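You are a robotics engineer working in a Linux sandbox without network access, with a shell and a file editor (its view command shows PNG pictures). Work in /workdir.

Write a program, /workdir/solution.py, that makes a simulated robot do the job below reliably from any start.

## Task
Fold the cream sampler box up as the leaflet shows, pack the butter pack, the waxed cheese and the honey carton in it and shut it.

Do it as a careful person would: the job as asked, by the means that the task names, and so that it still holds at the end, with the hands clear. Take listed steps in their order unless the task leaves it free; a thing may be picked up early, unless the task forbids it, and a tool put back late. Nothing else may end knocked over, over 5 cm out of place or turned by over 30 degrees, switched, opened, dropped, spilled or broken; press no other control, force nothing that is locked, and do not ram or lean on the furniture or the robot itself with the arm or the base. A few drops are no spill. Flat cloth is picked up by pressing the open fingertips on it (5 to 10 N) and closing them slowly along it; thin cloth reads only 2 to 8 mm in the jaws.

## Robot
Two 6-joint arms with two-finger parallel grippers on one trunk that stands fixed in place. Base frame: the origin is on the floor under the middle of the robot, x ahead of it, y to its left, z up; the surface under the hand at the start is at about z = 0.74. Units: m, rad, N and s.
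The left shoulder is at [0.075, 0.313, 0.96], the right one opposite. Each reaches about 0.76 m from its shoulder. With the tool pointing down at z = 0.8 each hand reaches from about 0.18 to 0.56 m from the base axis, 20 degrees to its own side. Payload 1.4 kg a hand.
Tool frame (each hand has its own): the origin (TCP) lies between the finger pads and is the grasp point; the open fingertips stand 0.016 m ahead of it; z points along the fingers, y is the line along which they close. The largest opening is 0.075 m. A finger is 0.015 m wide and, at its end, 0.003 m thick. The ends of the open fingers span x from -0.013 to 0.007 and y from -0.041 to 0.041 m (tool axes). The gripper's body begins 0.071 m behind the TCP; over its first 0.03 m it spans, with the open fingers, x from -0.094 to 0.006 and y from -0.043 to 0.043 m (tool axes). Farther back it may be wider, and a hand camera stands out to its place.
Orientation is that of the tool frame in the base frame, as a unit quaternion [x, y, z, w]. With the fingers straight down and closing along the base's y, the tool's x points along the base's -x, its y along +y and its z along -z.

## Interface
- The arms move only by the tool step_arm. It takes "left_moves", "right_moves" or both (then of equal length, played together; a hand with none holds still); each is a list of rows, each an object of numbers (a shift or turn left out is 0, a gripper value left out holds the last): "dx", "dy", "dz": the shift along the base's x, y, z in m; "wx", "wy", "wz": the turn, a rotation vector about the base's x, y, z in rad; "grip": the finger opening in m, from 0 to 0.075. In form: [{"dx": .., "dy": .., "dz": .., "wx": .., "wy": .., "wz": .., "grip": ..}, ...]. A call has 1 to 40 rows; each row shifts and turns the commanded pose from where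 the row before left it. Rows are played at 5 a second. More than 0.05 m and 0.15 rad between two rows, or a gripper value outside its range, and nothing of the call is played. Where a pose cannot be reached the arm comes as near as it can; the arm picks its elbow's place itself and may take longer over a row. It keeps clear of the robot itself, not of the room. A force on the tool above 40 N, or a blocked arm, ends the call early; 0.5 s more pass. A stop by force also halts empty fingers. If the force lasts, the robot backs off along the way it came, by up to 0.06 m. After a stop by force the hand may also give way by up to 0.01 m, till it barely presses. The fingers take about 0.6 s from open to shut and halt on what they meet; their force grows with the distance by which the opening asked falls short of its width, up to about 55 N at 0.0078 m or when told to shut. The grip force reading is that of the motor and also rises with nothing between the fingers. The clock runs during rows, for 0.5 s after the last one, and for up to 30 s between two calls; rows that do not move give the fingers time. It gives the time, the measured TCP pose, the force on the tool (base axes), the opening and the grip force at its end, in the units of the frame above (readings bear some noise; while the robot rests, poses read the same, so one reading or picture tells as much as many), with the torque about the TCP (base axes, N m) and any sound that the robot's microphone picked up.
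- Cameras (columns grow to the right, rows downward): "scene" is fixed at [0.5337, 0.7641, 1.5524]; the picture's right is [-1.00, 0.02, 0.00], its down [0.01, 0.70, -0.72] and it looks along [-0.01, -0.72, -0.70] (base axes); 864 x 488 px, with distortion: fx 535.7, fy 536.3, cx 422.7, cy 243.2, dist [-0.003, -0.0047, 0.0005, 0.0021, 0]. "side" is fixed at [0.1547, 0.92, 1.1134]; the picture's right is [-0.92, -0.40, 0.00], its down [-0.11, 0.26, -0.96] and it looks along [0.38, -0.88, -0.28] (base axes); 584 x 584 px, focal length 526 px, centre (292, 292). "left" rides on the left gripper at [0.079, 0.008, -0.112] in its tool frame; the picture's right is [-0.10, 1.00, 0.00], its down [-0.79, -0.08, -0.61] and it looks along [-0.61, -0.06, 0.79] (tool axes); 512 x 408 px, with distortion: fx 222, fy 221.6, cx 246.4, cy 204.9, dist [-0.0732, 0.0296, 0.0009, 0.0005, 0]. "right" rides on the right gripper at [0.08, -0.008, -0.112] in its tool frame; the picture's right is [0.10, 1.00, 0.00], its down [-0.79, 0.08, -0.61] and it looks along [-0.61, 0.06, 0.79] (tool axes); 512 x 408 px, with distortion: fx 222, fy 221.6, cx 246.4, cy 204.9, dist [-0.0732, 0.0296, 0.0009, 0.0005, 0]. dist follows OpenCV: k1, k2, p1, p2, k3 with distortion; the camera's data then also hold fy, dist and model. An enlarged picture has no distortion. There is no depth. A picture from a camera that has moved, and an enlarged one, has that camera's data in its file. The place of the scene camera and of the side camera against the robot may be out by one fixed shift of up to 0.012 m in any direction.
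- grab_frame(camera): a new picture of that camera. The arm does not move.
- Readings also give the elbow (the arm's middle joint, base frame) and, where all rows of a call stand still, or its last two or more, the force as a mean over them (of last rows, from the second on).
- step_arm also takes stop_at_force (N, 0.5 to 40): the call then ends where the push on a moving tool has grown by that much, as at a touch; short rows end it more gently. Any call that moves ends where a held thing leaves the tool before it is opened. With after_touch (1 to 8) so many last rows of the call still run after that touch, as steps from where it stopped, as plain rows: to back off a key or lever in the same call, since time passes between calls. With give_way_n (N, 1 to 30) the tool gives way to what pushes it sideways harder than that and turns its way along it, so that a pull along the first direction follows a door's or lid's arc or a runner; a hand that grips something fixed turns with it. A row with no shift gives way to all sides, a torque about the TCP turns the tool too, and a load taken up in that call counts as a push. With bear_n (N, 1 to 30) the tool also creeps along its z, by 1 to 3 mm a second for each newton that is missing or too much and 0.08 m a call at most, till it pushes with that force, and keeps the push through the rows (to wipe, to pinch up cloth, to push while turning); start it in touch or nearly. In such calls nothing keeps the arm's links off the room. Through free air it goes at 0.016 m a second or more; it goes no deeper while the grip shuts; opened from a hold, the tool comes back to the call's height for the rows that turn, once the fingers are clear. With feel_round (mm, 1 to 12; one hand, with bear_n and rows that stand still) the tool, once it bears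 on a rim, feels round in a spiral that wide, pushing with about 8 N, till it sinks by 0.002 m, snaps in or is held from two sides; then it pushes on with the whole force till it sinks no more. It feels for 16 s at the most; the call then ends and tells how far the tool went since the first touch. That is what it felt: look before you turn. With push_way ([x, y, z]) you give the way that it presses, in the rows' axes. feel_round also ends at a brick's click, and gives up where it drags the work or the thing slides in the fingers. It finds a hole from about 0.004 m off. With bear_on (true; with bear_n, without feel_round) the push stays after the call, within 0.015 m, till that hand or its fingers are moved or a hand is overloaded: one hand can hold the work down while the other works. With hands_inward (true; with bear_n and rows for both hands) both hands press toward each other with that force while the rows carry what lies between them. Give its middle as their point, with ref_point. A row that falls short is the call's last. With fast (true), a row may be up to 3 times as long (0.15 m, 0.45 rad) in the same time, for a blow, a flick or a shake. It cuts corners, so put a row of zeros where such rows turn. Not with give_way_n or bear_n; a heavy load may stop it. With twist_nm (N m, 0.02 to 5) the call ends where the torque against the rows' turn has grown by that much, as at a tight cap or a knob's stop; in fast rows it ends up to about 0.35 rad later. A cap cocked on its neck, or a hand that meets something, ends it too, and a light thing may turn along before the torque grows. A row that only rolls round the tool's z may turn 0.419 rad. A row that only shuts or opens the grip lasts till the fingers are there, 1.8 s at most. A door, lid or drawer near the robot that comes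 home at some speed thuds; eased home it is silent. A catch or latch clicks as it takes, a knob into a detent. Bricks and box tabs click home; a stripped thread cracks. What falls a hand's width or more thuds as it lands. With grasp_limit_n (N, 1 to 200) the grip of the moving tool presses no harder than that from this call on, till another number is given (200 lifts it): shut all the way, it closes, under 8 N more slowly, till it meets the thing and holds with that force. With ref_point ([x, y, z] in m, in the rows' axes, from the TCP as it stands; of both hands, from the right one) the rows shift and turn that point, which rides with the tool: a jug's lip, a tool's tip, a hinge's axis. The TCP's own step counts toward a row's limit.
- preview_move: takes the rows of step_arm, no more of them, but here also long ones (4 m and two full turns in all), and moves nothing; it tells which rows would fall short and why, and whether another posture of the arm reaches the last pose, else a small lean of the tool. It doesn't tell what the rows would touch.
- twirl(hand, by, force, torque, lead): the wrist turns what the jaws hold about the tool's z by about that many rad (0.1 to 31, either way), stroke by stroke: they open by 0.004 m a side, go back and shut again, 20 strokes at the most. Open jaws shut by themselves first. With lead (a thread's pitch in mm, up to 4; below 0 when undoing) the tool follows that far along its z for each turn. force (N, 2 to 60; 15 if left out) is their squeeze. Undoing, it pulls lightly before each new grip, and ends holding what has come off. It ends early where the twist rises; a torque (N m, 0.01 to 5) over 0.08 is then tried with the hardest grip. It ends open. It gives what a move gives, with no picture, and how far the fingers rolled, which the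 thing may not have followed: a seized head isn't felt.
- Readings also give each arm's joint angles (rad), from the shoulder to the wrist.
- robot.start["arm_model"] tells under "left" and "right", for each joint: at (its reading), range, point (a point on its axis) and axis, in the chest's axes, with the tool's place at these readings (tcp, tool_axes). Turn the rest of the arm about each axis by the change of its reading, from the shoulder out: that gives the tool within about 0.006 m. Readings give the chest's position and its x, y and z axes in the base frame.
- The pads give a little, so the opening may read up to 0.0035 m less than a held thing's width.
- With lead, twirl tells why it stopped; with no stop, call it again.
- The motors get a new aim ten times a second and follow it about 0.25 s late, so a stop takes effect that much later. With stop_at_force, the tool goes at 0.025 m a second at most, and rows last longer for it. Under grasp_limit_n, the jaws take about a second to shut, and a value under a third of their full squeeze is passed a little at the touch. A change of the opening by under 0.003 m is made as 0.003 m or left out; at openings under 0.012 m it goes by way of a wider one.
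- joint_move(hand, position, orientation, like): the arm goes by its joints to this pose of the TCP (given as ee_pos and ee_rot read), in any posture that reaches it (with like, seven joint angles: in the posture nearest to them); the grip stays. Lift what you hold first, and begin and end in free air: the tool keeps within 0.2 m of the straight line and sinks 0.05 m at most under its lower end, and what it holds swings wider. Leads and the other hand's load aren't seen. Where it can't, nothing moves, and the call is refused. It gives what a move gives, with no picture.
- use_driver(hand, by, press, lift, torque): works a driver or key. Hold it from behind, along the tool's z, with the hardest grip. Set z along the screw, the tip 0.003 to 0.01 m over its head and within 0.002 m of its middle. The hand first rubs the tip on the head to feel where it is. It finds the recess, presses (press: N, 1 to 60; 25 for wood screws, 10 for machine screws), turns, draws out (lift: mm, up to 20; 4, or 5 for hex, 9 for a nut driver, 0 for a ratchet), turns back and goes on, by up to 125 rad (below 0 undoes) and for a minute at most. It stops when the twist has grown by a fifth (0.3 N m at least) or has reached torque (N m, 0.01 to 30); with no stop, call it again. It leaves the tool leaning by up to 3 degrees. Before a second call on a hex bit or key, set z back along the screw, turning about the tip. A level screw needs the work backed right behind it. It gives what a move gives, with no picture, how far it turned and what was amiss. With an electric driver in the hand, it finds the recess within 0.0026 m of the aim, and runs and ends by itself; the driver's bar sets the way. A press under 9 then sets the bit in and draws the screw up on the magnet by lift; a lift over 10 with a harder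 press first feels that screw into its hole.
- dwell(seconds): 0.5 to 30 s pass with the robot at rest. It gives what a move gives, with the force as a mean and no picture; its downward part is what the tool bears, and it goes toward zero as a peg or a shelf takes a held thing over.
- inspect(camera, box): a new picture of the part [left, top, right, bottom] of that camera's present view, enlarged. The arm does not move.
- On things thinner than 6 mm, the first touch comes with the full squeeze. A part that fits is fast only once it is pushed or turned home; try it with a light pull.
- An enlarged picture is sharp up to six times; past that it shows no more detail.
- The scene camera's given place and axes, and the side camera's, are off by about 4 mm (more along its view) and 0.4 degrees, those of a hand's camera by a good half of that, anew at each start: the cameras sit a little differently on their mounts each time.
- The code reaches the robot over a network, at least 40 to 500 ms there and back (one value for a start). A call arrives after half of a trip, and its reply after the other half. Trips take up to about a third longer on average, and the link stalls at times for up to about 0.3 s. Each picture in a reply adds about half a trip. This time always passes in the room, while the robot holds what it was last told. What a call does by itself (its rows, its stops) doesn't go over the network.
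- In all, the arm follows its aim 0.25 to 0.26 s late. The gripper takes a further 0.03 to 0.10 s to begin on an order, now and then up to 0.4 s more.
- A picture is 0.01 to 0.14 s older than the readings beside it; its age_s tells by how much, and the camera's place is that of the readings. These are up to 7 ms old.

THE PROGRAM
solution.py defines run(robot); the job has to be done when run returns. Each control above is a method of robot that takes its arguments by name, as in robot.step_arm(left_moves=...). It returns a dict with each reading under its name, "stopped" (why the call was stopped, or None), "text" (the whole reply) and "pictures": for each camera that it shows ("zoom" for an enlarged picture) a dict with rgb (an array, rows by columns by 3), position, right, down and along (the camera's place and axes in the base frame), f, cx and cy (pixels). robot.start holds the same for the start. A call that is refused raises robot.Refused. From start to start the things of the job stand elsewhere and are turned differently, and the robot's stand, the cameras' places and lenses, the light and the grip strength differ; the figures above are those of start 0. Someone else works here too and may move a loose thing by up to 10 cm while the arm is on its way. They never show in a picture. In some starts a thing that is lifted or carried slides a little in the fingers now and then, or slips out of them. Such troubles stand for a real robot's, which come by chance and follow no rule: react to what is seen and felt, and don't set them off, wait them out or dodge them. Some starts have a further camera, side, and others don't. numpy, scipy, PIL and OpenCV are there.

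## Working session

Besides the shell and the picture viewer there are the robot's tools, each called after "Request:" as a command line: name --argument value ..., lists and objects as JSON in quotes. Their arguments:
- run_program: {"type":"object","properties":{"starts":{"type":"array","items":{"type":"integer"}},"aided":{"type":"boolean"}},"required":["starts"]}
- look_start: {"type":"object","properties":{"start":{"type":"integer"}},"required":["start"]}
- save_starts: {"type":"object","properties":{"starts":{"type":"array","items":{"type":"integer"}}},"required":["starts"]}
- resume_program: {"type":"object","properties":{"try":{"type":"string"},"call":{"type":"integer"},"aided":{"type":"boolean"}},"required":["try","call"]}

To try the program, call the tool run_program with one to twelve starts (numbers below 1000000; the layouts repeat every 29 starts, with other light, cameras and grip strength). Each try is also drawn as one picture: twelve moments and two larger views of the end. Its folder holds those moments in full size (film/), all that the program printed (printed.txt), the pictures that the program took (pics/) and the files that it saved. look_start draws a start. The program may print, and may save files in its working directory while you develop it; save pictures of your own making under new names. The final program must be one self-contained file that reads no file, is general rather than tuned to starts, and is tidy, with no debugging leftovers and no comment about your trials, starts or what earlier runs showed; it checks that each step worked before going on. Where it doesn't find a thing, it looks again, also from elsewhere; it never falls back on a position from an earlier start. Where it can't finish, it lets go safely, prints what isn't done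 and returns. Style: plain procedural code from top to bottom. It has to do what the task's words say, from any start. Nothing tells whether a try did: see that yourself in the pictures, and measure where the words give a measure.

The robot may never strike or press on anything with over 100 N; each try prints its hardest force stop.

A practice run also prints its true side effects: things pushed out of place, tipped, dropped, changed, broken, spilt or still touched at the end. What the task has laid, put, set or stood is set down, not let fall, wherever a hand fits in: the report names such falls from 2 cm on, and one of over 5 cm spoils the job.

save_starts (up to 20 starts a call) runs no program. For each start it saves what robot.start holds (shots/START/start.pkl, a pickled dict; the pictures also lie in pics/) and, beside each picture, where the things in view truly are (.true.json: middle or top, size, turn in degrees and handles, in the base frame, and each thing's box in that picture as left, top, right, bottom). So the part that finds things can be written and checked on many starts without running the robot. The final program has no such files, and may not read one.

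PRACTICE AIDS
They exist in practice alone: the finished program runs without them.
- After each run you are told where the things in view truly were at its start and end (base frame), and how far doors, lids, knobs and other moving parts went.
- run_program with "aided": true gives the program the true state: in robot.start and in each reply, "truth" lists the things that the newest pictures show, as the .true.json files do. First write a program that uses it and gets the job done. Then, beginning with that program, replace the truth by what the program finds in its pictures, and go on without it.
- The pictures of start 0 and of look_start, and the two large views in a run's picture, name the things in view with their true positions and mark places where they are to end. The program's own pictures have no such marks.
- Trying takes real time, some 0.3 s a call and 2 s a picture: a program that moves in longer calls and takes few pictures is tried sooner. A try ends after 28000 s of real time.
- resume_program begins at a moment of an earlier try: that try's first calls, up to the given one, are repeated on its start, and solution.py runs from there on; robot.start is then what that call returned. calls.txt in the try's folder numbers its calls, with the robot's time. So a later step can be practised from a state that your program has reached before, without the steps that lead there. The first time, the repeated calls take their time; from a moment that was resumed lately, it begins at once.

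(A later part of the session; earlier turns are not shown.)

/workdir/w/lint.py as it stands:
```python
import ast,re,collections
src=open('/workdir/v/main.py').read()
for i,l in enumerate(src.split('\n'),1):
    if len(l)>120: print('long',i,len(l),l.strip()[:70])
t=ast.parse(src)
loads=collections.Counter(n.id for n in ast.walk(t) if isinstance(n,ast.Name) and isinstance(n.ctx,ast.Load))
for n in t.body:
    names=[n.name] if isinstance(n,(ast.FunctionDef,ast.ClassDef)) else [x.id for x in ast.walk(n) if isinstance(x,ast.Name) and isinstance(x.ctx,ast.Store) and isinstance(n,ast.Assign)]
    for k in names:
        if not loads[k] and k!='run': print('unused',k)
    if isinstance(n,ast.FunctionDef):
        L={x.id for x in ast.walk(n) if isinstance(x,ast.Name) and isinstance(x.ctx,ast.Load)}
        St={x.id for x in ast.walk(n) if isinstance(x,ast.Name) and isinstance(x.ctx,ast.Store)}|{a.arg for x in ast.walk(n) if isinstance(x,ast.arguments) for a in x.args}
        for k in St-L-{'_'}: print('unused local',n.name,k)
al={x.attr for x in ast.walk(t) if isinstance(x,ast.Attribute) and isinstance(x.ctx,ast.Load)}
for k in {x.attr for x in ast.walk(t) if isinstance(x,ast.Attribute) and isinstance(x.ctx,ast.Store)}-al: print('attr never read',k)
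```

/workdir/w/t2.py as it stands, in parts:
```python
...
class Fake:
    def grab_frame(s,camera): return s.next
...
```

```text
truly, parts that move: cream sampler box back wall turns from 90 (shut) to 0 (open) degrees: -0 at the start, -5.6 to 90.6 on the way, 87.7 at the end; cream sampler box right back ear turns from 90 (shut) to 0 (open) degrees: 0 at the start, -22.9 to 172.1 on the way, 91.4 at the end; cream sampler box right side turns from 90 (shut) to 0 (open) degrees: 0 at the start, 0 to 144.4 on the way, 90.7 at the end; cream sampler box lid turns from 90 (shut) to 0 (open) degrees: -0 at the start, -0.4 to 93.6 on the way, 93.6 at the end; cream sampler box right lid wing turns from 90 (shut) to 0 (open) degrees: 0 at the start, 0 to 168.9 on the way, 95.7 at the end; cream sampler box front wall turns from 90 (shut) to 0 (open) degrees: -0 at the start, -0 to 91.7 on the way, 89.4 at the end; cream sampler box right front ear turns from 90 (shut) to 0 (open) degrees: -0 at the start, -23 to 149.4 on the way, 89.6 at the end; cream sampler box left back ear turns from 90 (shut) to 0 (open) degrees: 0 at the start, -19.3 to 172 on the way, 90.9 at the end
The box is folded, packed and shut.

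start 588: the program ran to its end; ended at 1181 s after 612 calls; force stops 0; side effects: none; picture: runs/108_start588/film.png
truly, at the start (base frame, m): cream sampler box middle [0.524, -0.144, 0.741], turned 155.0 degrees; butter pack middle [0.513, 0.126, 0.756], turned -111.0 degrees; cream sampler box inside top [0.524, -0.146, 0.743], turned 155.0 degrees; waxed cheese middle [0.416, 0.193, 0.756], turned 99.0 degrees; honey carton middle [0.545, -0.493, 0.756], turned -52.0 degrees; cream sampler box right back ear middle [0.37, -0.173, 0.741], turned to 0.0 degrees (shut 90.0, open 0.0); cream sampler box right lid wing middle [0.342, -0.26, 0.741], turned to 0.0 degrees (shut 90.0, open 0.0); cream sampler box right side middle [0.409, -0.09, 0.741], turned to 0.0 degrees (shut 90.0, open 0.0); cream sampler box back wall middle [0.485, -0.228, 0.741], turned to -0.0 degrees (shut 90.0, open 0.0); cream sampler box lid middle [0.448, -0.306, 0.741], turned to -0.0 degrees (shut 90.0, open 0.0); cream sampler box lid flap middle [0.414, -0.381, 0.741], turned to 0.0 degrees (shut 90.0, open 0.0); cream sampler box right front ear middle [0.448, -0.006, 0.741], turned to -0.0 degrees (shut 90.0, open 0.0); cream sampler box left lid wing middle [0.552, -0.358, 0.741], turned to 0.0 degrees (shut 90.0, open 0.0); cream sampler box front wall middle [0.563, -0.06, 0.741], turned to -0.0 degrees (shut 90.0, open 0.0); cream sampler box left back ear middle [0.601, -0.281, 0.741], turned to 0.0 degrees (shut 90.0, open 0.0); cream sampler box wall top middle [0.576, -0.034, 0.741], turned to -0.0 degrees (shut 90.0, open 0.0)
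truly, at the end (base frame, m): cream sampler box middle [0.352, -0.048, 0.741], turned -2.0 degrees; butter pack middle [0.348, -0.045, 0.759], turned -93.0 degrees; cream sampler box inside top [0.352, -0.046, 0.743], turned -2.0 degrees; waxed cheese middle [0.292, -0.041, 0.759], turned 94.0 degrees; honey carton middle [0.407, -0.045, 0.759], turned -93.0 degrees; cream sampler box wall top middle [0.35, -0.112, 0.793], turned to 86.5 degrees (shut 90.0, open 0.0); cream sampler box left front ear middle [0.277, -0.109, 0.767], turned to 89.6 degrees (shut 90.0, open 0.0); cream sampler box front wall middle [0.35, -0.115, 0.767], turned to 89.4 degrees (shut 90.0, open 0.0); cream sampler box inner wall middle [0.35, -0.108, 0.768], turned to 92.7 degrees (shut 90.0, open 0.0); cream sampler box lid flap middle [0.35, -0.103, 0.77], turned to 86.7 degrees (shut 90.0, open 0.0); cream sampler box right front ear middle [0.422, -0.114, 0.767], turned to 89.6 degrees (shut 90.0, open 0.0); cream sampler box lid middle [0.352, -0.041, 0.792], turned to 93.0 degrees (shut 90.0, open 0.0); cream sampler box left lid wing middle [0.257, -0.041, 0.773], turned to 97.7 degrees (shut 90.0, open 0.0); cream sampler box left side middle [0.25, -0.045, 0.767], turned to 89.4 degrees (shut 90.0, open 0.0); cream sampler box left back ear middle [0.28, 0.018, 0.767], turned to 89.4 degrees (shut 90.0, open 0.0); cream sampler box back wall middle [0.354, 0.02, 0.767], turned to 87.6 degrees (shut 90.0, open 0.0)
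truly, parts that move: cream sampler box right back ear turns from 90 (shut) to 0 (open) degrees: 0 at the start, -24.9 to 172 on the way, 89.5 at the end; cream sampler box right lid wing turns from 90 (shut) to 0 (open) degrees: 0 at the start, 0 to 172 on the way, 97.5 at the end; cream sampler box right side turns from 90 (shut) to 0 (open) degrees: 0 at the start, 0 to 145.1 on the way, 89.4 at the end; cream sampler box back wall turns from 90 (shut) to 0 (open) degrees: -0 at the start, -7.8 to 90.6 on the way, 87.6 at the end; cream sampler box lid turns from 90 (shut) to 0 (open) degrees: -0 at the start, -0.3 to 93 on the way, 93 at the end; cream sampler box lid flap turns from 90 (shut) to 0 (open) degrees: 0 at the start, 0 to 102.6 on the way, 86.7 at the end; cream sampler box right front ear turns from 90 (shut) to 0 (open) degrees: -0 at the start, -25 to 149.2 on the way, 89.6 at the end; cream sampler box left lid wing turns from 90 (shut) to 0 (open) degrees: 0 at the start, 0 to 172 on the way, 97.7 at the end
The box is folded, packed and shut.

start 589: the program ran to its end; ended at 1159 s after 609 calls; force stops 0; side effects: none; picture: runs/108_start589/film.png
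truly, at the start (base frame, m): cream sampler box middle [0.476, 0.022, 0.741], turned 70.0 degrees; butter pack middle [0.454, 0.217, 0.756], turned 170.0 degrees; cream sampler box inside top [0.474, 0.022, 0.743], turned 70.0 degrees; waxed cheese middle [0.455, 0.35, 0.756], turned 151.0 degrees; honey carton middle [0.439, -0.248, 0.756], turned 25.0 degrees; cream sampler box left back ear middle [0.347, -0.067, 0.741], turned to 0.0 degrees (shut 90.0, open 0.0); cream sampler box left lid wing middle [0.265, -0.026, 0.741], turned to 0.0 degrees (shut 90.0, open 0.0); cream sampler box left side middle [0.433, -0.098, 0.741], turned to 0.0 degrees (shut 90.0, open 0.0); cream sampler box right lid wing middle [0.344, 0.192, 0.741], turned to 0.0 degrees (shut 90.0, open 0.0); cream sampler box back wall middle [0.389, 0.053, 0.741], turned to -0.0 degrees (shut 90.0, open 0.0); cream sampler box lid middle [0.307, 0.082, 0.741], turned to -0.0 degrees (shut 90.0, open 0.0); cream sampler box right back ear middle [0.433, 0.172, 0.741], turned to 0.0 degrees (shut 90.0, open 0.0); cream sampler box left front ear middle [0.52, -0.129, 0.741], turned to -0.0 degrees (shut 90.0, open 0.0); cream sampler box lid flap middle [0.23, 0.11, 0.741], turned to 0.0 degrees (shut 90.0, open 0.0); cream sampler box front wall middle [0.563, -0.01, 0.741], turned to -0.0 degrees (shut 90.0, open 0.0); cream sampler box right side middle [0.519, 0.141, 0.741], turned to 0.0 degrees (shut 90.0, open 0.0)
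truly, at the end (base frame, m): cream sampler box middle [0.374, -0.041, 0.741], turned -2.0 degrees; butter pack middle [0.372, -0.038, 0.759], turned -92.0 degrees; cream sampler box inside top [0.374, -0.039, 0.743], turned -2.0 degrees; waxed cheese middle [0.315, -0.036, 0.759], turned 134.0 degrees; honey carton middle [0.427, -0.038, 0.759], turned 178.0 degrees; cream sampler box wall top middle [0.372, -0.104, 0.793], turned to 84.6 degrees (shut 90.0, open 0.0); cream sampler box left front ear middle [0.3, -0.102, 0.767], turned to 89.6 degrees (shut 90.0, open 0.0); cream sampler box front wall middle [0.372, -0.107, 0.767], turned to 89.5 degrees (shut 90.0, open 0.0); cream sampler box inner wall middle [0.372, -0.1, 0.768], turned to 94.6 degrees (shut 90.0, open 0.0); cream sampler box lid flap middle [0.372, -0.096, 0.77], turned to 86.6 degrees (shut 90.0, open 0.0); cream sampler box right front ear middle [0.444, -0.106, 0.767], turned to 89.6 degrees (shut 90.0, open 0.0); cream sampler box lid middle [0.374, -0.033, 0.792], turned to 93.1 degrees (shut 90.0, open 0.0); cream sampler box left lid wing middle [0.279, -0.033, 0.773], turned to 94.2 degrees (shut 90.0, open 0.0); cream sampler box left side middle [0.272, -0.037, 0.767], turned to 89.4 degrees (shut 90.0, open 0.0); cream sampler box left back ear middle [0.303, 0.025, 0.767], turned to 89.6 degrees (shut 90.0, open 0.0); cream sampler box back wall middle [0.376, 0.027, 0.767], turned to 87.6 degrees (shut 90.0, open 0.0)
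truly, parts that move: cream sampler box left back ear turns from 90 (shut) to 0 (open) degrees: 0 at the start, -24.5 to 172 on the way, 89.6 at the end; cream sampler box left lid wing turns from 90 (shut) to 0 (open) degrees: 0 at the start, 0 to 168.8 on the way, 94.2 at the end; cream sampler box left side turns from 90 (shut) to 0 (open) degrees: 0 at the start, 0 to 145 on the way, 89.4 at the end; cream sampler box right lid wing turns from 90 (shut) to 0 (open) degrees: 0 at the start, 0 to 166.9 on the way, 93.2 at the end; cream sampler box back wall turns from 90 (shut) to 0 (open) degrees: -0 at the start, -8.2 to 90.6 on the way, 87.6 at the end; cream sampler box lid turns from 90 (shut) to 0 (open) degrees: -0 at the start, -0.4 to 93.1 on the way, 93.1 at the end; cream sampler box right back ear turns from 90 (shut) to 0 (open) degrees: 0 at the start, -22.7 to 172 on the way, 89.5 at the end; cream sampler box left front ear turns from 90 (shut) to 0 (open) degrees: -0 at the start, -24.5 to 149.2 on the way, 89.6 at the end
The box is folded, packed and shut.

start 590: the program ran to its end; ended at 1133 s after 574 calls; force stops 0; side effects: none; picture: runs/108_start590/film.png
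truly, at the start (base frame, m): cream sampler box middle [0.417, -0.028, 0.741], turned -74.0 degrees; butter pack middle [0.498, 0.183, 0.756], turned -40.0 degrees; cream sampler box inside top [0.419, -0.028, 0.743], turned -74.0 degrees; waxed cheese middle [0.256, 0.146, 0.756], turned -89.0 degrees; honey carton middle [0.335, -0.353, 0.756], turned -9.0 degrees; cream sampler box right front ear middle [0.363, -0.175, 0.741], turned to -0.0 degrees (shut 90.0, open 0.0); cream sampler box left front ear middle [0.293, 0.069, 0.741], turned to -0.0 degrees (shut 90.0, open 0.0); cream sampler box left side middle [0.382, 0.094, 0.741], turned to 0.0 degrees (shut 90.0, open 0.0); cream sampler box right side middle [0.452, -0.15, 0.741], turned to 0.0 degrees (shut 90.0, open 0.0); cream sampler box front wall middle [0.328, -0.053, 0.741], turned to -0.0 degrees (shut 90.0, open 0.0); cream sampler box wall top middle [0.301, -0.061, 0.741], turned to -0.0 degrees (shut 90.0, open 0.0); cream sampler box inner wall middle [0.273, -0.069, 0.741], turned to -0.0 degrees (shut 90.0, open 0.0); cream sampler box left back ear middle [0.471, 0.119, 0.741], turned to 0.0 degrees (shut 90.0, open 0.0); cream sampler box right back ear middle [0.54, -0.125, 0.741], turned to 0.0 degrees (shut 90.0, open 0.0); cream sampler box back wall middle [0.506, -0.003, 0.741], turned to -0.0 degrees (shut 90.0, open 0.0); cream sampler box left lid wing middle [0.561, 0.133, 0.741], turned to 0.0 degrees (shut 90.0, open 0.0)
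truly, at the end (base frame, m): cream sampler box middle [0.368, -0.043, 0.741], turned -2.0 degrees; butter pack middle [0.365, -0.039, 0.759], turned 88.0 degrees; cream sampler box inside top [0.368, -0.042, 0.743], turned -2.0 degrees; waxed cheese middle [0.308, -0.034, 0.759], turned -95.0 degrees; honey carton middle [0.425, -0.043, 0.759], turned 177.0 degrees; cream sampler box wall top middle [0.365, -0.107, 0.793], turned to 85.3 degrees (shut 90.0, open 0.0); cream sampler box left front ear middle [0.293, -0.104, 0.767], turned to 89.6 degrees (shut 90.0, open 0.0); cream sampler box front wall middle [0.365, -0.11, 0.767], turned to 89.4 degrees (shut 90.0, open 0.0); cream sampler box inner wall middle [0.365, -0.103, 0.768], turned to 93.8 degrees (shut 90.0, open 0.0); cream sampler box lid flap middle [0.366, -0.099, 0.771], turned to 87.0 degrees (shut 90.0, open 0.0); cream sampler box right front ear middle [0.438, -0.11, 0.767], turned to 89.6 degrees (shut 90.0, open 0.0); cream sampler box lid middle [0.368, -0.036, 0.792], turned to 92.7 degrees (shut 90.0, open 0.0); cream sampler box left lid wing middle [0.273, -0.036, 0.773], turned to 97.4 degrees (shut 90.0, open 0.0); cream sampler box left side middle [0.266, -0.04, 0.767], turned to 89.3 degrees (shut 90.0, open 0.0); cream sampler box left back ear middle [0.297, 0.023, 0.767], turned to 89.6 degrees (shut 90.0, open 0.0); cream sampler box back wall middle [0.37, 0.024, 0.767], turned to 87.6 degrees (shut 90.0, open 0.0)
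truly, parts that move: cream sampler box right front ear turns from 90 (shut) to 0 (open) degrees: -0 at the start, -20.5 to 150.1 on the way, 89.6 at the end; cream sampler box left front ear turns from 90 (shut) to 0 (open) degrees: -0 at the start, -20.1 to 148.7 on the way, 89.6 at the end; cream sampler box left side turns from 90 (shut) to 0 (open) degrees: 0 at the start, 0 to 143.3 on the way, 89.3 at the end; cream sampler box right side turns from 90 (shut) to 0 (open) degrees: 0 at the start, 0 to 143.5 on the way, 89.6 at the end; cream sampler box front wall turns from 90 (shut) to 0 (open) degrees: -0 at the start, -0.1 to 91.8 on the way, 89.4 at the end; cream sampler box wall top turns from 90 (shut) to 0 (open) degrees: -0 at the start, -0 to 98.7 on the way, 85.3 at the end; cream sampler box inner wall turns from 90 (shut) to 0 (open) degrees: -0 at the start, -0.7 to 110.1 on the way, 93.8 at the end; cream sampler box left back ear turns from 90 (shut) to 0 (open) degrees: 0 at the start, -20 to 172 on the way, 89.6 at the end
The box is folded, packed and shut.

start 591: the program ran to its end; ended at 1205 s after 597 calls; force stops 0; side effects: none; picture: runs/108_start591/film.png
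truly, at the start (base frame, m): cream sampler box middle [0.45, -0.022, 0.741], turned -70.0 degrees; butter pack middle [0.292, 0.178, 0.756], turned -95.0 degrees; cream sampler box inside top [0.452, -0.022, 0.743], turned -70.0 degrees; waxed cheese middle [0.47, 0.174, 0.756], turned 76.0 degrees; honey carton middle [0.264, -0.379, 0.756], turned 113.0 degrees; cream sampler box inner wall middle [0.309, -0.073, 0.741], turned to -0.0 degrees (shut 90.0, open 0.0); cream sampler box wall top middle [0.336, -0.063, 0.741], turned to -0.0 degrees (shut 90.0, open 0.0); cream sampler box left side middle [0.407, 0.097, 0.741], turned to 0.0 degrees (shut 90.0, open 0.0); cream sampler box front wall middle [0.363, -0.053, 0.741], turned to -0.0 degrees (shut 90.0, open 0.0); cream sampler box right front ear middle [0.405, -0.173, 0.741], turned to -0.0 degrees (shut 90.0, open 0.0); cream sampler box left front ear middle [0.32, 0.066, 0.741], turned to -0.0 degrees (shut 90.0, open 0.0); cream sampler box left back ear middle [0.494, 0.128, 0.741], turned to 0.0 degrees (shut 90.0, open 0.0); cream sampler box right side middle [0.492, -0.142, 0.741], turned to 0.0 degrees (shut 90.0, open 0.0); cream sampler box left lid wing middle [0.583, 0.148, 0.741], turned to 0.0 degrees (shut 90.0, open 0.0); cream sampler box back wall middle [0.537, 0.008, 0.741], turned to -0.0 degrees (shut 90.0, open 0.0); cream sampler box right back ear middle [0.579, -0.111, 0.741], turned to 0.0 degrees (shut 90.0, open 0.0)
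truly, at the end (base frame, m): cream sampler box middle [0.365, -0.051, 0.741], turned -1.0 degrees; butter pack middle [0.363, -0.047, 0.759], turned -93.0 degrees; cream sampler box inside top [0.365, -0.049, 0.743], turned -1.0 degrees; waxed cheese middle [0.309, -0.045, 0.759], turned 77.0 degrees; honey carton middle [0.418, -0.049, 0.759], turned -91.0 degrees; cream sampler box wall top middle [0.363, -0.115, 0.793], turned to 86.9 degrees (shut 90.0, open 0.0); cream sampler box left front ear middle [0.291, -0.113, 0.767], turned to 89.6 degrees (shut 90.0, open 0.0); cream sampler box front wall middle [0.363, -0.118, 0.767], turned to 89.4 degrees (shut 90.0, open 0.0); cream sampler box inner wall middle [0.364, -0.111, 0.768], turned to 92.3 degrees (shut 90.0, open 0.0); cream sampler box lid flap middle [0.364, -0.107, 0.771], turned to 87.5 degrees (shut 90.0, open 0.0); cream sampler box right front ear middle [0.436, -0.116, 0.767], turned to 89.6 degrees (shut 90.0, open 0.0); cream sampler box lid middle [0.365, -0.044, 0.792], turned to 92.3 degrees (shut 90.0, open 0.0); cream sampler box left lid wing middle [0.27, -0.045, 0.773], turned to 96.2 degrees (shut 90.0, open 0.0); cream sampler box left side middle [0.263, -0.049, 0.767], turned to 89.3 degrees (shut 90.0, open 0.0); cream sampler box left back ear middle [0.293, 0.012, 0.767], turned to 93.3 degrees (shut 90.0, open 0.0); cream sampler box back wall middle [0.367, 0.016, 0.767], turned to 88.0 degrees (shut 90.0, open 0.0)
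truly, parts that move: cream sampler box inner wall turns from 90 (shut) to 0 (open) degrees: -0 at the start, -0.9 to 109.9 on the way, 92.3 at the end; cream sampler box wall top turns from 90 (shut) to 0 (open) degrees: -0 at the start, -0 to 111.4 on the way, 86.9 at the end; cream sampler box left side turns from 90 (shut) to 0 (open) degrees: 0 at the start, 0 to 143.7 on the way, 89.3 at the end; cream sampler box front wall turns from 90 (shut) to 0 (open) degrees: -0 at the start, -0.1 to 91.7 on the way, 89.4 at the end; cream sampler box right front ear turns from 90 (shut) to 0 (open) degrees: -0 at the start, -23.5 to 149.6 on the way, 89.6 at the end; cream sampler box left front ear turns from 90 (shut) to 0 (open) degrees: -0 at the start, -21.1 to 149.1 on the way, 89.6 at the end; cream sampler box left back ear turns from 90 (shut) to 0 (open) degrees: 0 at the start, -21 to 172 on the way, 93.3 at the end; cream sampler box right side turns from 90 (shut) to 0 (open) degrees: 0 at the start, 0 to 144.6 on the way, 89.9 at the end
The box is folded, packed and shut.
```

```bash
cd /workdir; grep -n joint_move runs/108_start586/calls.txt; n=$(grep joint_move runs/108_start586/calls.txt | tail -1 | cut -d' ' -f1); sed -n "$((n-22)),$((n))p" runs/108_start586/calls.txt | awk '{printf "%s %s %s | ", $1,$2,$4} END{print ""}'; for r in runs/106_start*; do grep -h "back_the_box:1467" $r/trace.txt | cut -c1-100; done; python v/sh.py 106_start42 t 640 644 | cut -c1-170
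```

```text
3:3 4.1 s joint_move
4:4 5.4 s joint_move
181:181 330.3 s joint_move
182:182 331.6 s joint_move
605:605 1146.2 s joint_move
606:606 1147.4 s joint_move
584 1111.2 step_arm | 585 1114.0 step_arm | 586 1116.2 step_arm | 587 1119.7 step_arm | 588 1122.4 step_arm | 589 1124.6 step_arm | 590 1126.4 step_arm | 591 1127.6 step_arm | 592 1128.6 step_arm | 593 1129.8 step_arm | 594 1131.0 step_arm | 595 1132.0 step_arm | 596 1133.0 step_arm | 597 1134.0 step_arm | 598 1135.0 step_arm | 599 1136.0 step_arm | 600 1137.0 step_arm | 601 1138.5 step_arm | 602 1141.3 step_arm | 603 1142.9 step_arm | 604 1145.1 step_arm | 605 1146.2 joint_move | 606 1147.4 joint_move | 
570 back_the_box:1467 L[125.2   1.1   0.4] e[-5.2 -1.1 -0.4] F[ 1.7  1.  16.2] w69.4 box [-0.6 -0.9]
612 back_the_box:1467 L[125.   -0.4   1.7] e[-5.   0.4 -1.7] F[-0.3  3.  17.4] w69.2 box [-1.7 -0.7]
567 back_the_box:1467 L[124.2   1.5   1.6] e[-4.2 -1.5 -1.6] F[ 1.8  2.2 15.4] w68.9 box [-1.5 -0.8]
567 back_the_box:1467 L[126.3  -1.9  -1.3] e[-6.3  1.9  1.3] F[-0.1 -0.9 14.5] w69.3 box [-4.4 -0. ]
628 back_the_box:1467 L[125.    0.6   1.8] e[-5.  -0.6 -1.8] F[ 0.8  0.2 18.2] w69.3 box [-0.6 -0.4]
622 back_the_box:1467 L[120.8  -1.2   6. ] e[-0.8  1.2 -6. ] F[ 3.2  0.6 15.7] w71.0/3N box [-0.2 -2
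560 back_the_box:1467 L[119.7  -0.3   8.1] e[ 0.3  0.3 -8.1] F[ 3.3  1.1 15.9] w71.0/2N box [-0.6 -0
585 back_the_box:1467 L[124.6  -1.1   0.8] e[-4.6  1.1 -0.8] F[ 1.4  2.5 15.7] w69.1 box [-2.  -0.8]
629 back_the_box:1467 L[123.8   0.5   0.2] e[-3.8 -0.5 -0.2] F[ 1.6  2.1 16.7] w69.2 box [-0.5 -0.8]
639 back_the_box:1467 L[122.7  -1.4  -0.5] e[-2.7  1.4  0.5] F[ 0.7 -0.4 17.1] w69.1 box [-1.3 -0.4]
# 106_start42
640 bear:1103 R[6.4 -1. 98.5] e[4.4 1. -3.3] F[-2. -0.3 1.6] w65.0 box [-1.3 -0.4] -1 lid=53 fl=66
641 bear:1103 R[6.8 -1.2 94.] e[4. 1.2 1.2] F[-1.3 1.5 1.8] w65.0 box [-1.3 -0.4] -1 lid=56
642 bear:1103 R[7.5 -1. 93.5] e[3.3 1. 1.7] F[-0.1 -1. 3.] w65.0 box [-1.3 -0.4] -1
643 bear:1103 R[2.9 -0.7 87.3] e[5. 0.7 3.9] F[-0.7 -0.5 1.9] w58.9 box [-1.3 -0.4] -1 lid=62 fl=76
644 bear:1103 R[3.5 -0.6 87.4] e[4.4 0.6 3.7] F[-0.9 -0.7 1.8] w58.9 box [-1.3 -0.4] -1 fl=78
```

```bash
cd /workdir; cat > solution.py <<'E'
import cv2
def run(robot):
    s = robot.start
    print({k: s[k] for k in s if k.endswith(('force', 'ee_pos', 'torque', 'stopped', 'elbow'))})
    for c in ('scene', 'left', 'right'):
        robot.grab_frame(camera=c)
    for _ in range(3):
        r = robot.dwell(seconds=1)
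        print(r['left_contact_force'], r['right_contact_force'], r['left_ee_pos'])
E
```

```text
(no output)
```

Request:
resume_program --try "108_start586" --call 600 --aided true

```text
start 586: the program ran to its end; ended at 1142 s after 6 calls; force stops 1, the hardest at 40 N; side effects: sampler back is still touched; sampler lid is still touched; sampler flap is still touched; picture: runs/109_start586/film.png
truly, at the start (base frame, m): cream sampler box middle [0.435, -0.013, 0.741], turned -128.0 degrees; butter pack middle [0.437, 0.241, 0.756], turned 82.0 degrees; cream sampler box inside top [0.437, -0.014, 0.743], turned -128.0 degrees; waxed cheese middle [0.351, 0.253, 0.756], turned -94.0 degrees; honey carton middle [0.563, -0.31, 0.756], turned -18.0 degrees; cream sampler box right side middle [0.357, -0.113, 0.741], turned to 0.0 degrees (shut 90.0, open 0.0); cream sampler box right front ear middle [0.284, -0.056, 0.741], turned to -0.0 degrees (shut 90.0, open 0.0); cream sampler box inner wall middle [0.318, 0.079, 0.741], turned to -0.0 degrees (shut 90.0, open 0.0); cream sampler box right back ear middle [0.43, -0.169, 0.741], turned to 0.0 degrees (shut 90.0, open 0.0); cream sampler box wall top middle [0.34, 0.062, 0.741], turned to -0.0 degrees (shut 90.0, open 0.0); cream sampler box front wall middle [0.363, 0.044, 0.741], turned to -0.0 degrees (shut 90.0, open 0.0); cream sampler box left front ear middle [0.441, 0.144, 0.741], turned to -0.0 degrees (shut 90.0, open 0.0); cream sampler box back wall middle [0.508, -0.069, 0.741], turned to -0.0 degrees (shut 90.0, open 0.0); cream sampler box right lid wing middle [0.508, -0.216, 0.741], turned to 0.0 degrees (shut 90.0, open 0.0); cream sampler box left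 side middle [0.514, 0.088, 0.741], turned to 0.0 degrees (shut 90.0, open 0.0); cream sampler box lid middle [0.577, -0.123, 0.741], turned to -0.0 degrees (shut 90.0, open 0.0)
truly, at the end (base frame, m): cream sampler box middle [0.358, -0.051, 0.741], turned -2.0 degrees; butter pack middle [0.359, -0.049, 0.759], turned 88.0 degrees; cream sampler box inside top [0.358, -0.049, 0.743], turned -2.0 degrees; waxed cheese middle [0.302, -0.046, 0.759], turned -94.0 degrees; honey carton middle [0.412, -0.049, 0.759], turned 88.0 degrees; cream sampler box lid flap middle [0.356, -0.105, 0.816], turned to 88.9 degrees (shut 90.0, open 0.0); cream sampler box back wall middle [0.361, 0.017, 0.767], turned to 87.3 degrees (shut 90.0, open 0.0); cream sampler box lid middle [0.359, -0.039, 0.814], turned to 72.2 degrees (shut 90.0, open 0.0); cream sampler box wall top middle [0.356, -0.114, 0.793], turned to 85.2 degrees (shut 90.0, open 0.0); cream sampler box inner wall middle [0.356, -0.11, 0.768], turned to 94.0 degrees (shut 90.0, open 0.0); cream sampler box front wall middle [0.356, -0.117, 0.767], turned to 89.5 degrees (shut 90.0, open 0.0); cream sampler box left back ear middle [0.287, 0.013, 0.767], turned to 94.5 degrees (shut 90.0, open 0.0); cream sampler box right back ear middle [0.434, 0.007, 0.767], turned to 94.5 degrees (shut 90.0, open 0.0); cream sampler box left front ear middle [0.283, -0.111, 0.768], turned to 89.6 degrees (shut 90.0, open 0.0); cream sampler box left lid wing middle [0.263, -0.045, 0.797], turned to 95.8 degrees (shut 90.0, open 0.0); cream sampler box right front ear middle [0.428, -0.117, 0.767], turned to 89.6 degrees (shut 90.0, open 0.0)
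truly, parts that move: cream sampler box right side turns from 90 (shut) to 0 (open) degrees: 0 at the start, 0 to 145 on the way, 89.7 at the end; cream sampler box right front ear turns from 90 (shut) to 0 (open) degrees: -0 at the start, -24.6 to 149.6 on the way, 89.6 at the end; cream sampler box inner wall turns from 90 (shut) to 0 (open) degrees: -0 at the start, -0.6 to 109.7 on the way, 94 at the end; cream sampler box right back ear turns from 90 (shut) to 0 (open) degrees: 0 at the start, -24.6 to 172.1 on the way, 94.5 at the end; cream sampler box wall top turns from 90 (shut) to 0 (open) degrees: -0 at the start, -0 to 101.1 on the way, 85.2 at the end; cream sampler box front wall turns from 90 (shut) to 0 (open) degrees: -0 at the start, -0.3 to 91.9 on the way, 89.5 at the end; cream sampler box left front ear turns from 90 (shut) to 0 (open) degrees: -0 at the start, -26.6 to 149.1 on the way, 89.6 at the end; cream sampler box back wall turns from 90 (shut) to 0 (open) degrees: -0 at the start, -6.5 to 90.6 on the way, 87.3 at the end
{'stopped': 'stopped in row 2 (left hand): the force on the tool passed its limit at 40 N (the readings are from after the stop); the commanded pose is now the measured one', 'left_ee_pos': [0.3605, 0.0587, 0.7883], 'left_contact_force': [1.2, -0.3, 0.0], 'left_wrist_torque': [-0.06, 0.01, -0.03], 'left_finger_force': 0.1, 'left_elbow': [0.2348, 0.2361, 1.165], 'right_ee_pos': [0.3528, -0.0812, 0.8345], 'right_contact_force': [-1.5, -2.3, 1.0], 'right_wrist_torque': [-0.07, -0.06, 0.0], 'right_finger_force': 2.6, 'right_elbow': [0.2009, -0.2149, 1.181]}
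[0.0, 0.5, 0.6] [-0.5, -1.7, 0.8] [0.3616, 0.0606, 0.7861]
[0.1, 0.8, 1.4] [-0.5, -1.5, 1.3] [0.3616, 0.0606, 0.7861]
[0.9, 0.5, 1.1] [-0.6, -1.5, 1.3] [0.3616, 0.0606, 0.7861]
```

```bash
cd /workdir; cp v/snap/main_107.py solution.py; d=$(ls -d runs/109*); echo $d; ls $d/pics; python - <<'E'
import glob,cv2,numpy as np
d=glob.glob('/workdir/runs/109*')[0]
ims=[cv2.imread(sorted(glob.glob(d+f'/pics/*_{c}.png'))[-1]) for c in('scene','left','right')]
top=cv2.resize(ims[0],(1024,578)); cv2.imwrite('/workdir/w/a.png',np.vstack([top,np.hstack(ims[1:])]))
E
```

```text
runs/109_start586
659_scene.json
659_scene.png
660_left.json
660_left.png
661_right.json
661_right.png
```

View /workdir/w/a.png

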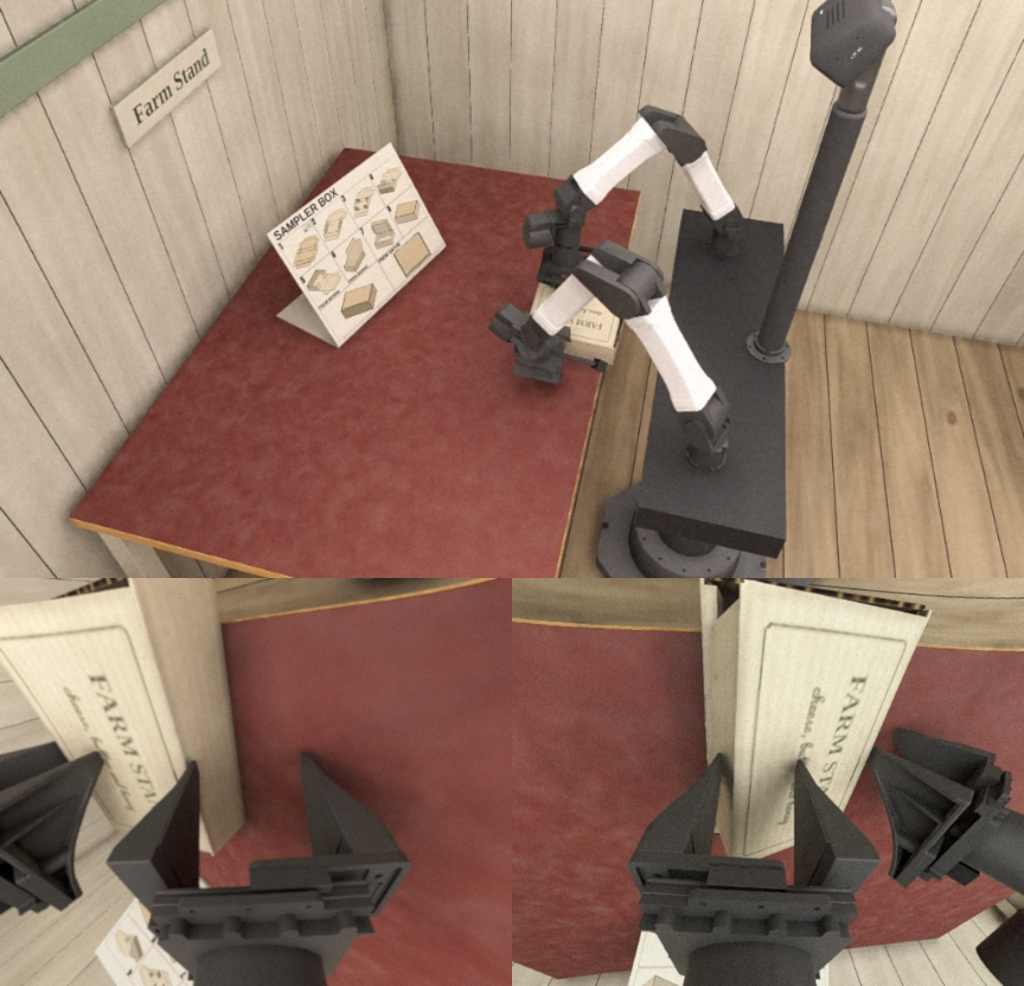

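```bash
cd /workdir; cmp solution.py runs/108_start591/solution.py && cmp solution.py runs/107_start20/solution.py && echo "solution.py is the tested file"; grep -nE "open\(|pickle|truth|sys\.path|import (os|sys|glob)" solution.py; python w/lint.py; python - <<'E'
import glob,cv2,numpy as np
rows=[]
for s in range(580,592):
    p=sorted(glob.glob(f'/workdir/runs/108_start{s}/pics/*.png'))
    im=np.vstack([cv2.resize(cv2.imread(f)[20:300,90:420],(231,196)) for f in (p[-5],p[-1])])
    cv2.putText(im,str(s),(4,20),0,0.6,(0,255,0),2); rows.append(im)
cv2.imwrite('/workdir/w/a.png',np.vstack([np.hstack(rows[:6]),np.hstack(rows[6:])]))
E
```

```text
solution.py is the tested file
```

View /workdir/w/a.png

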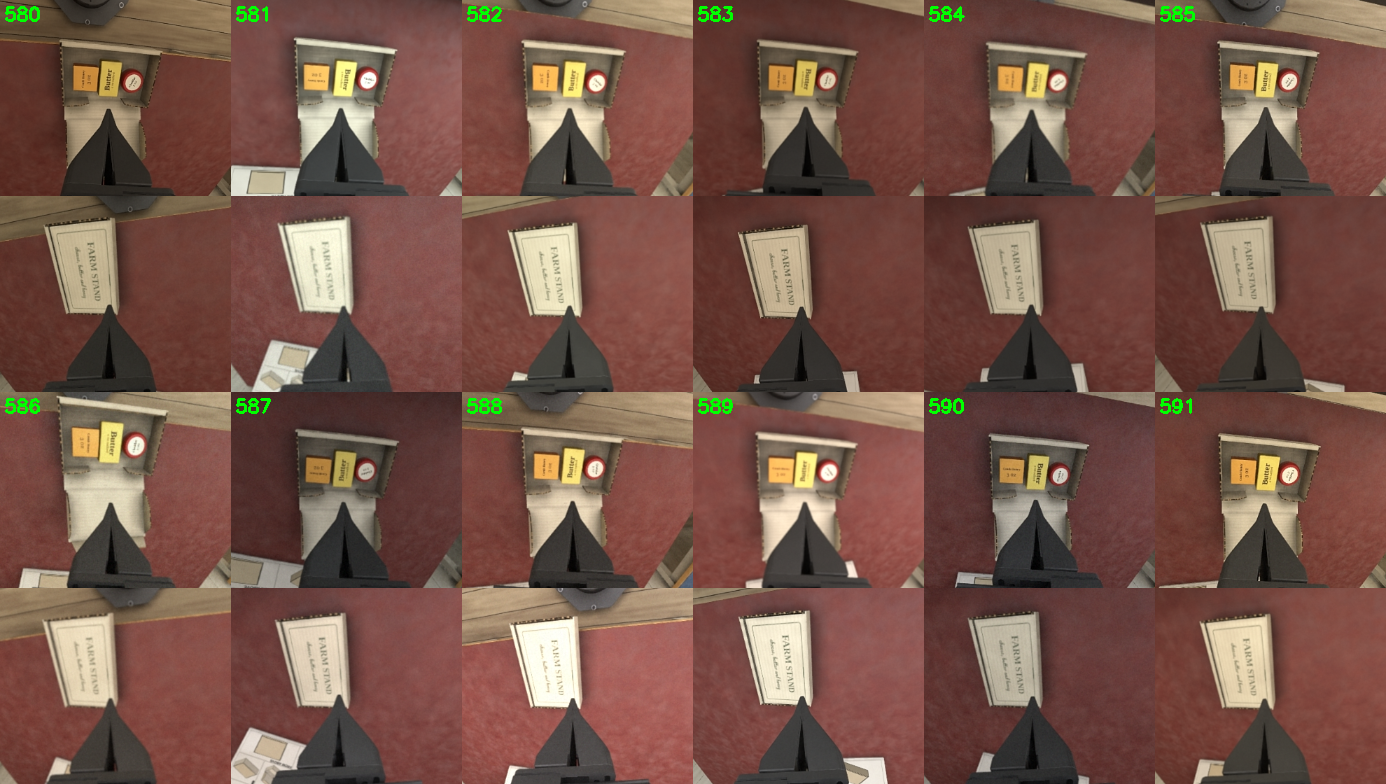

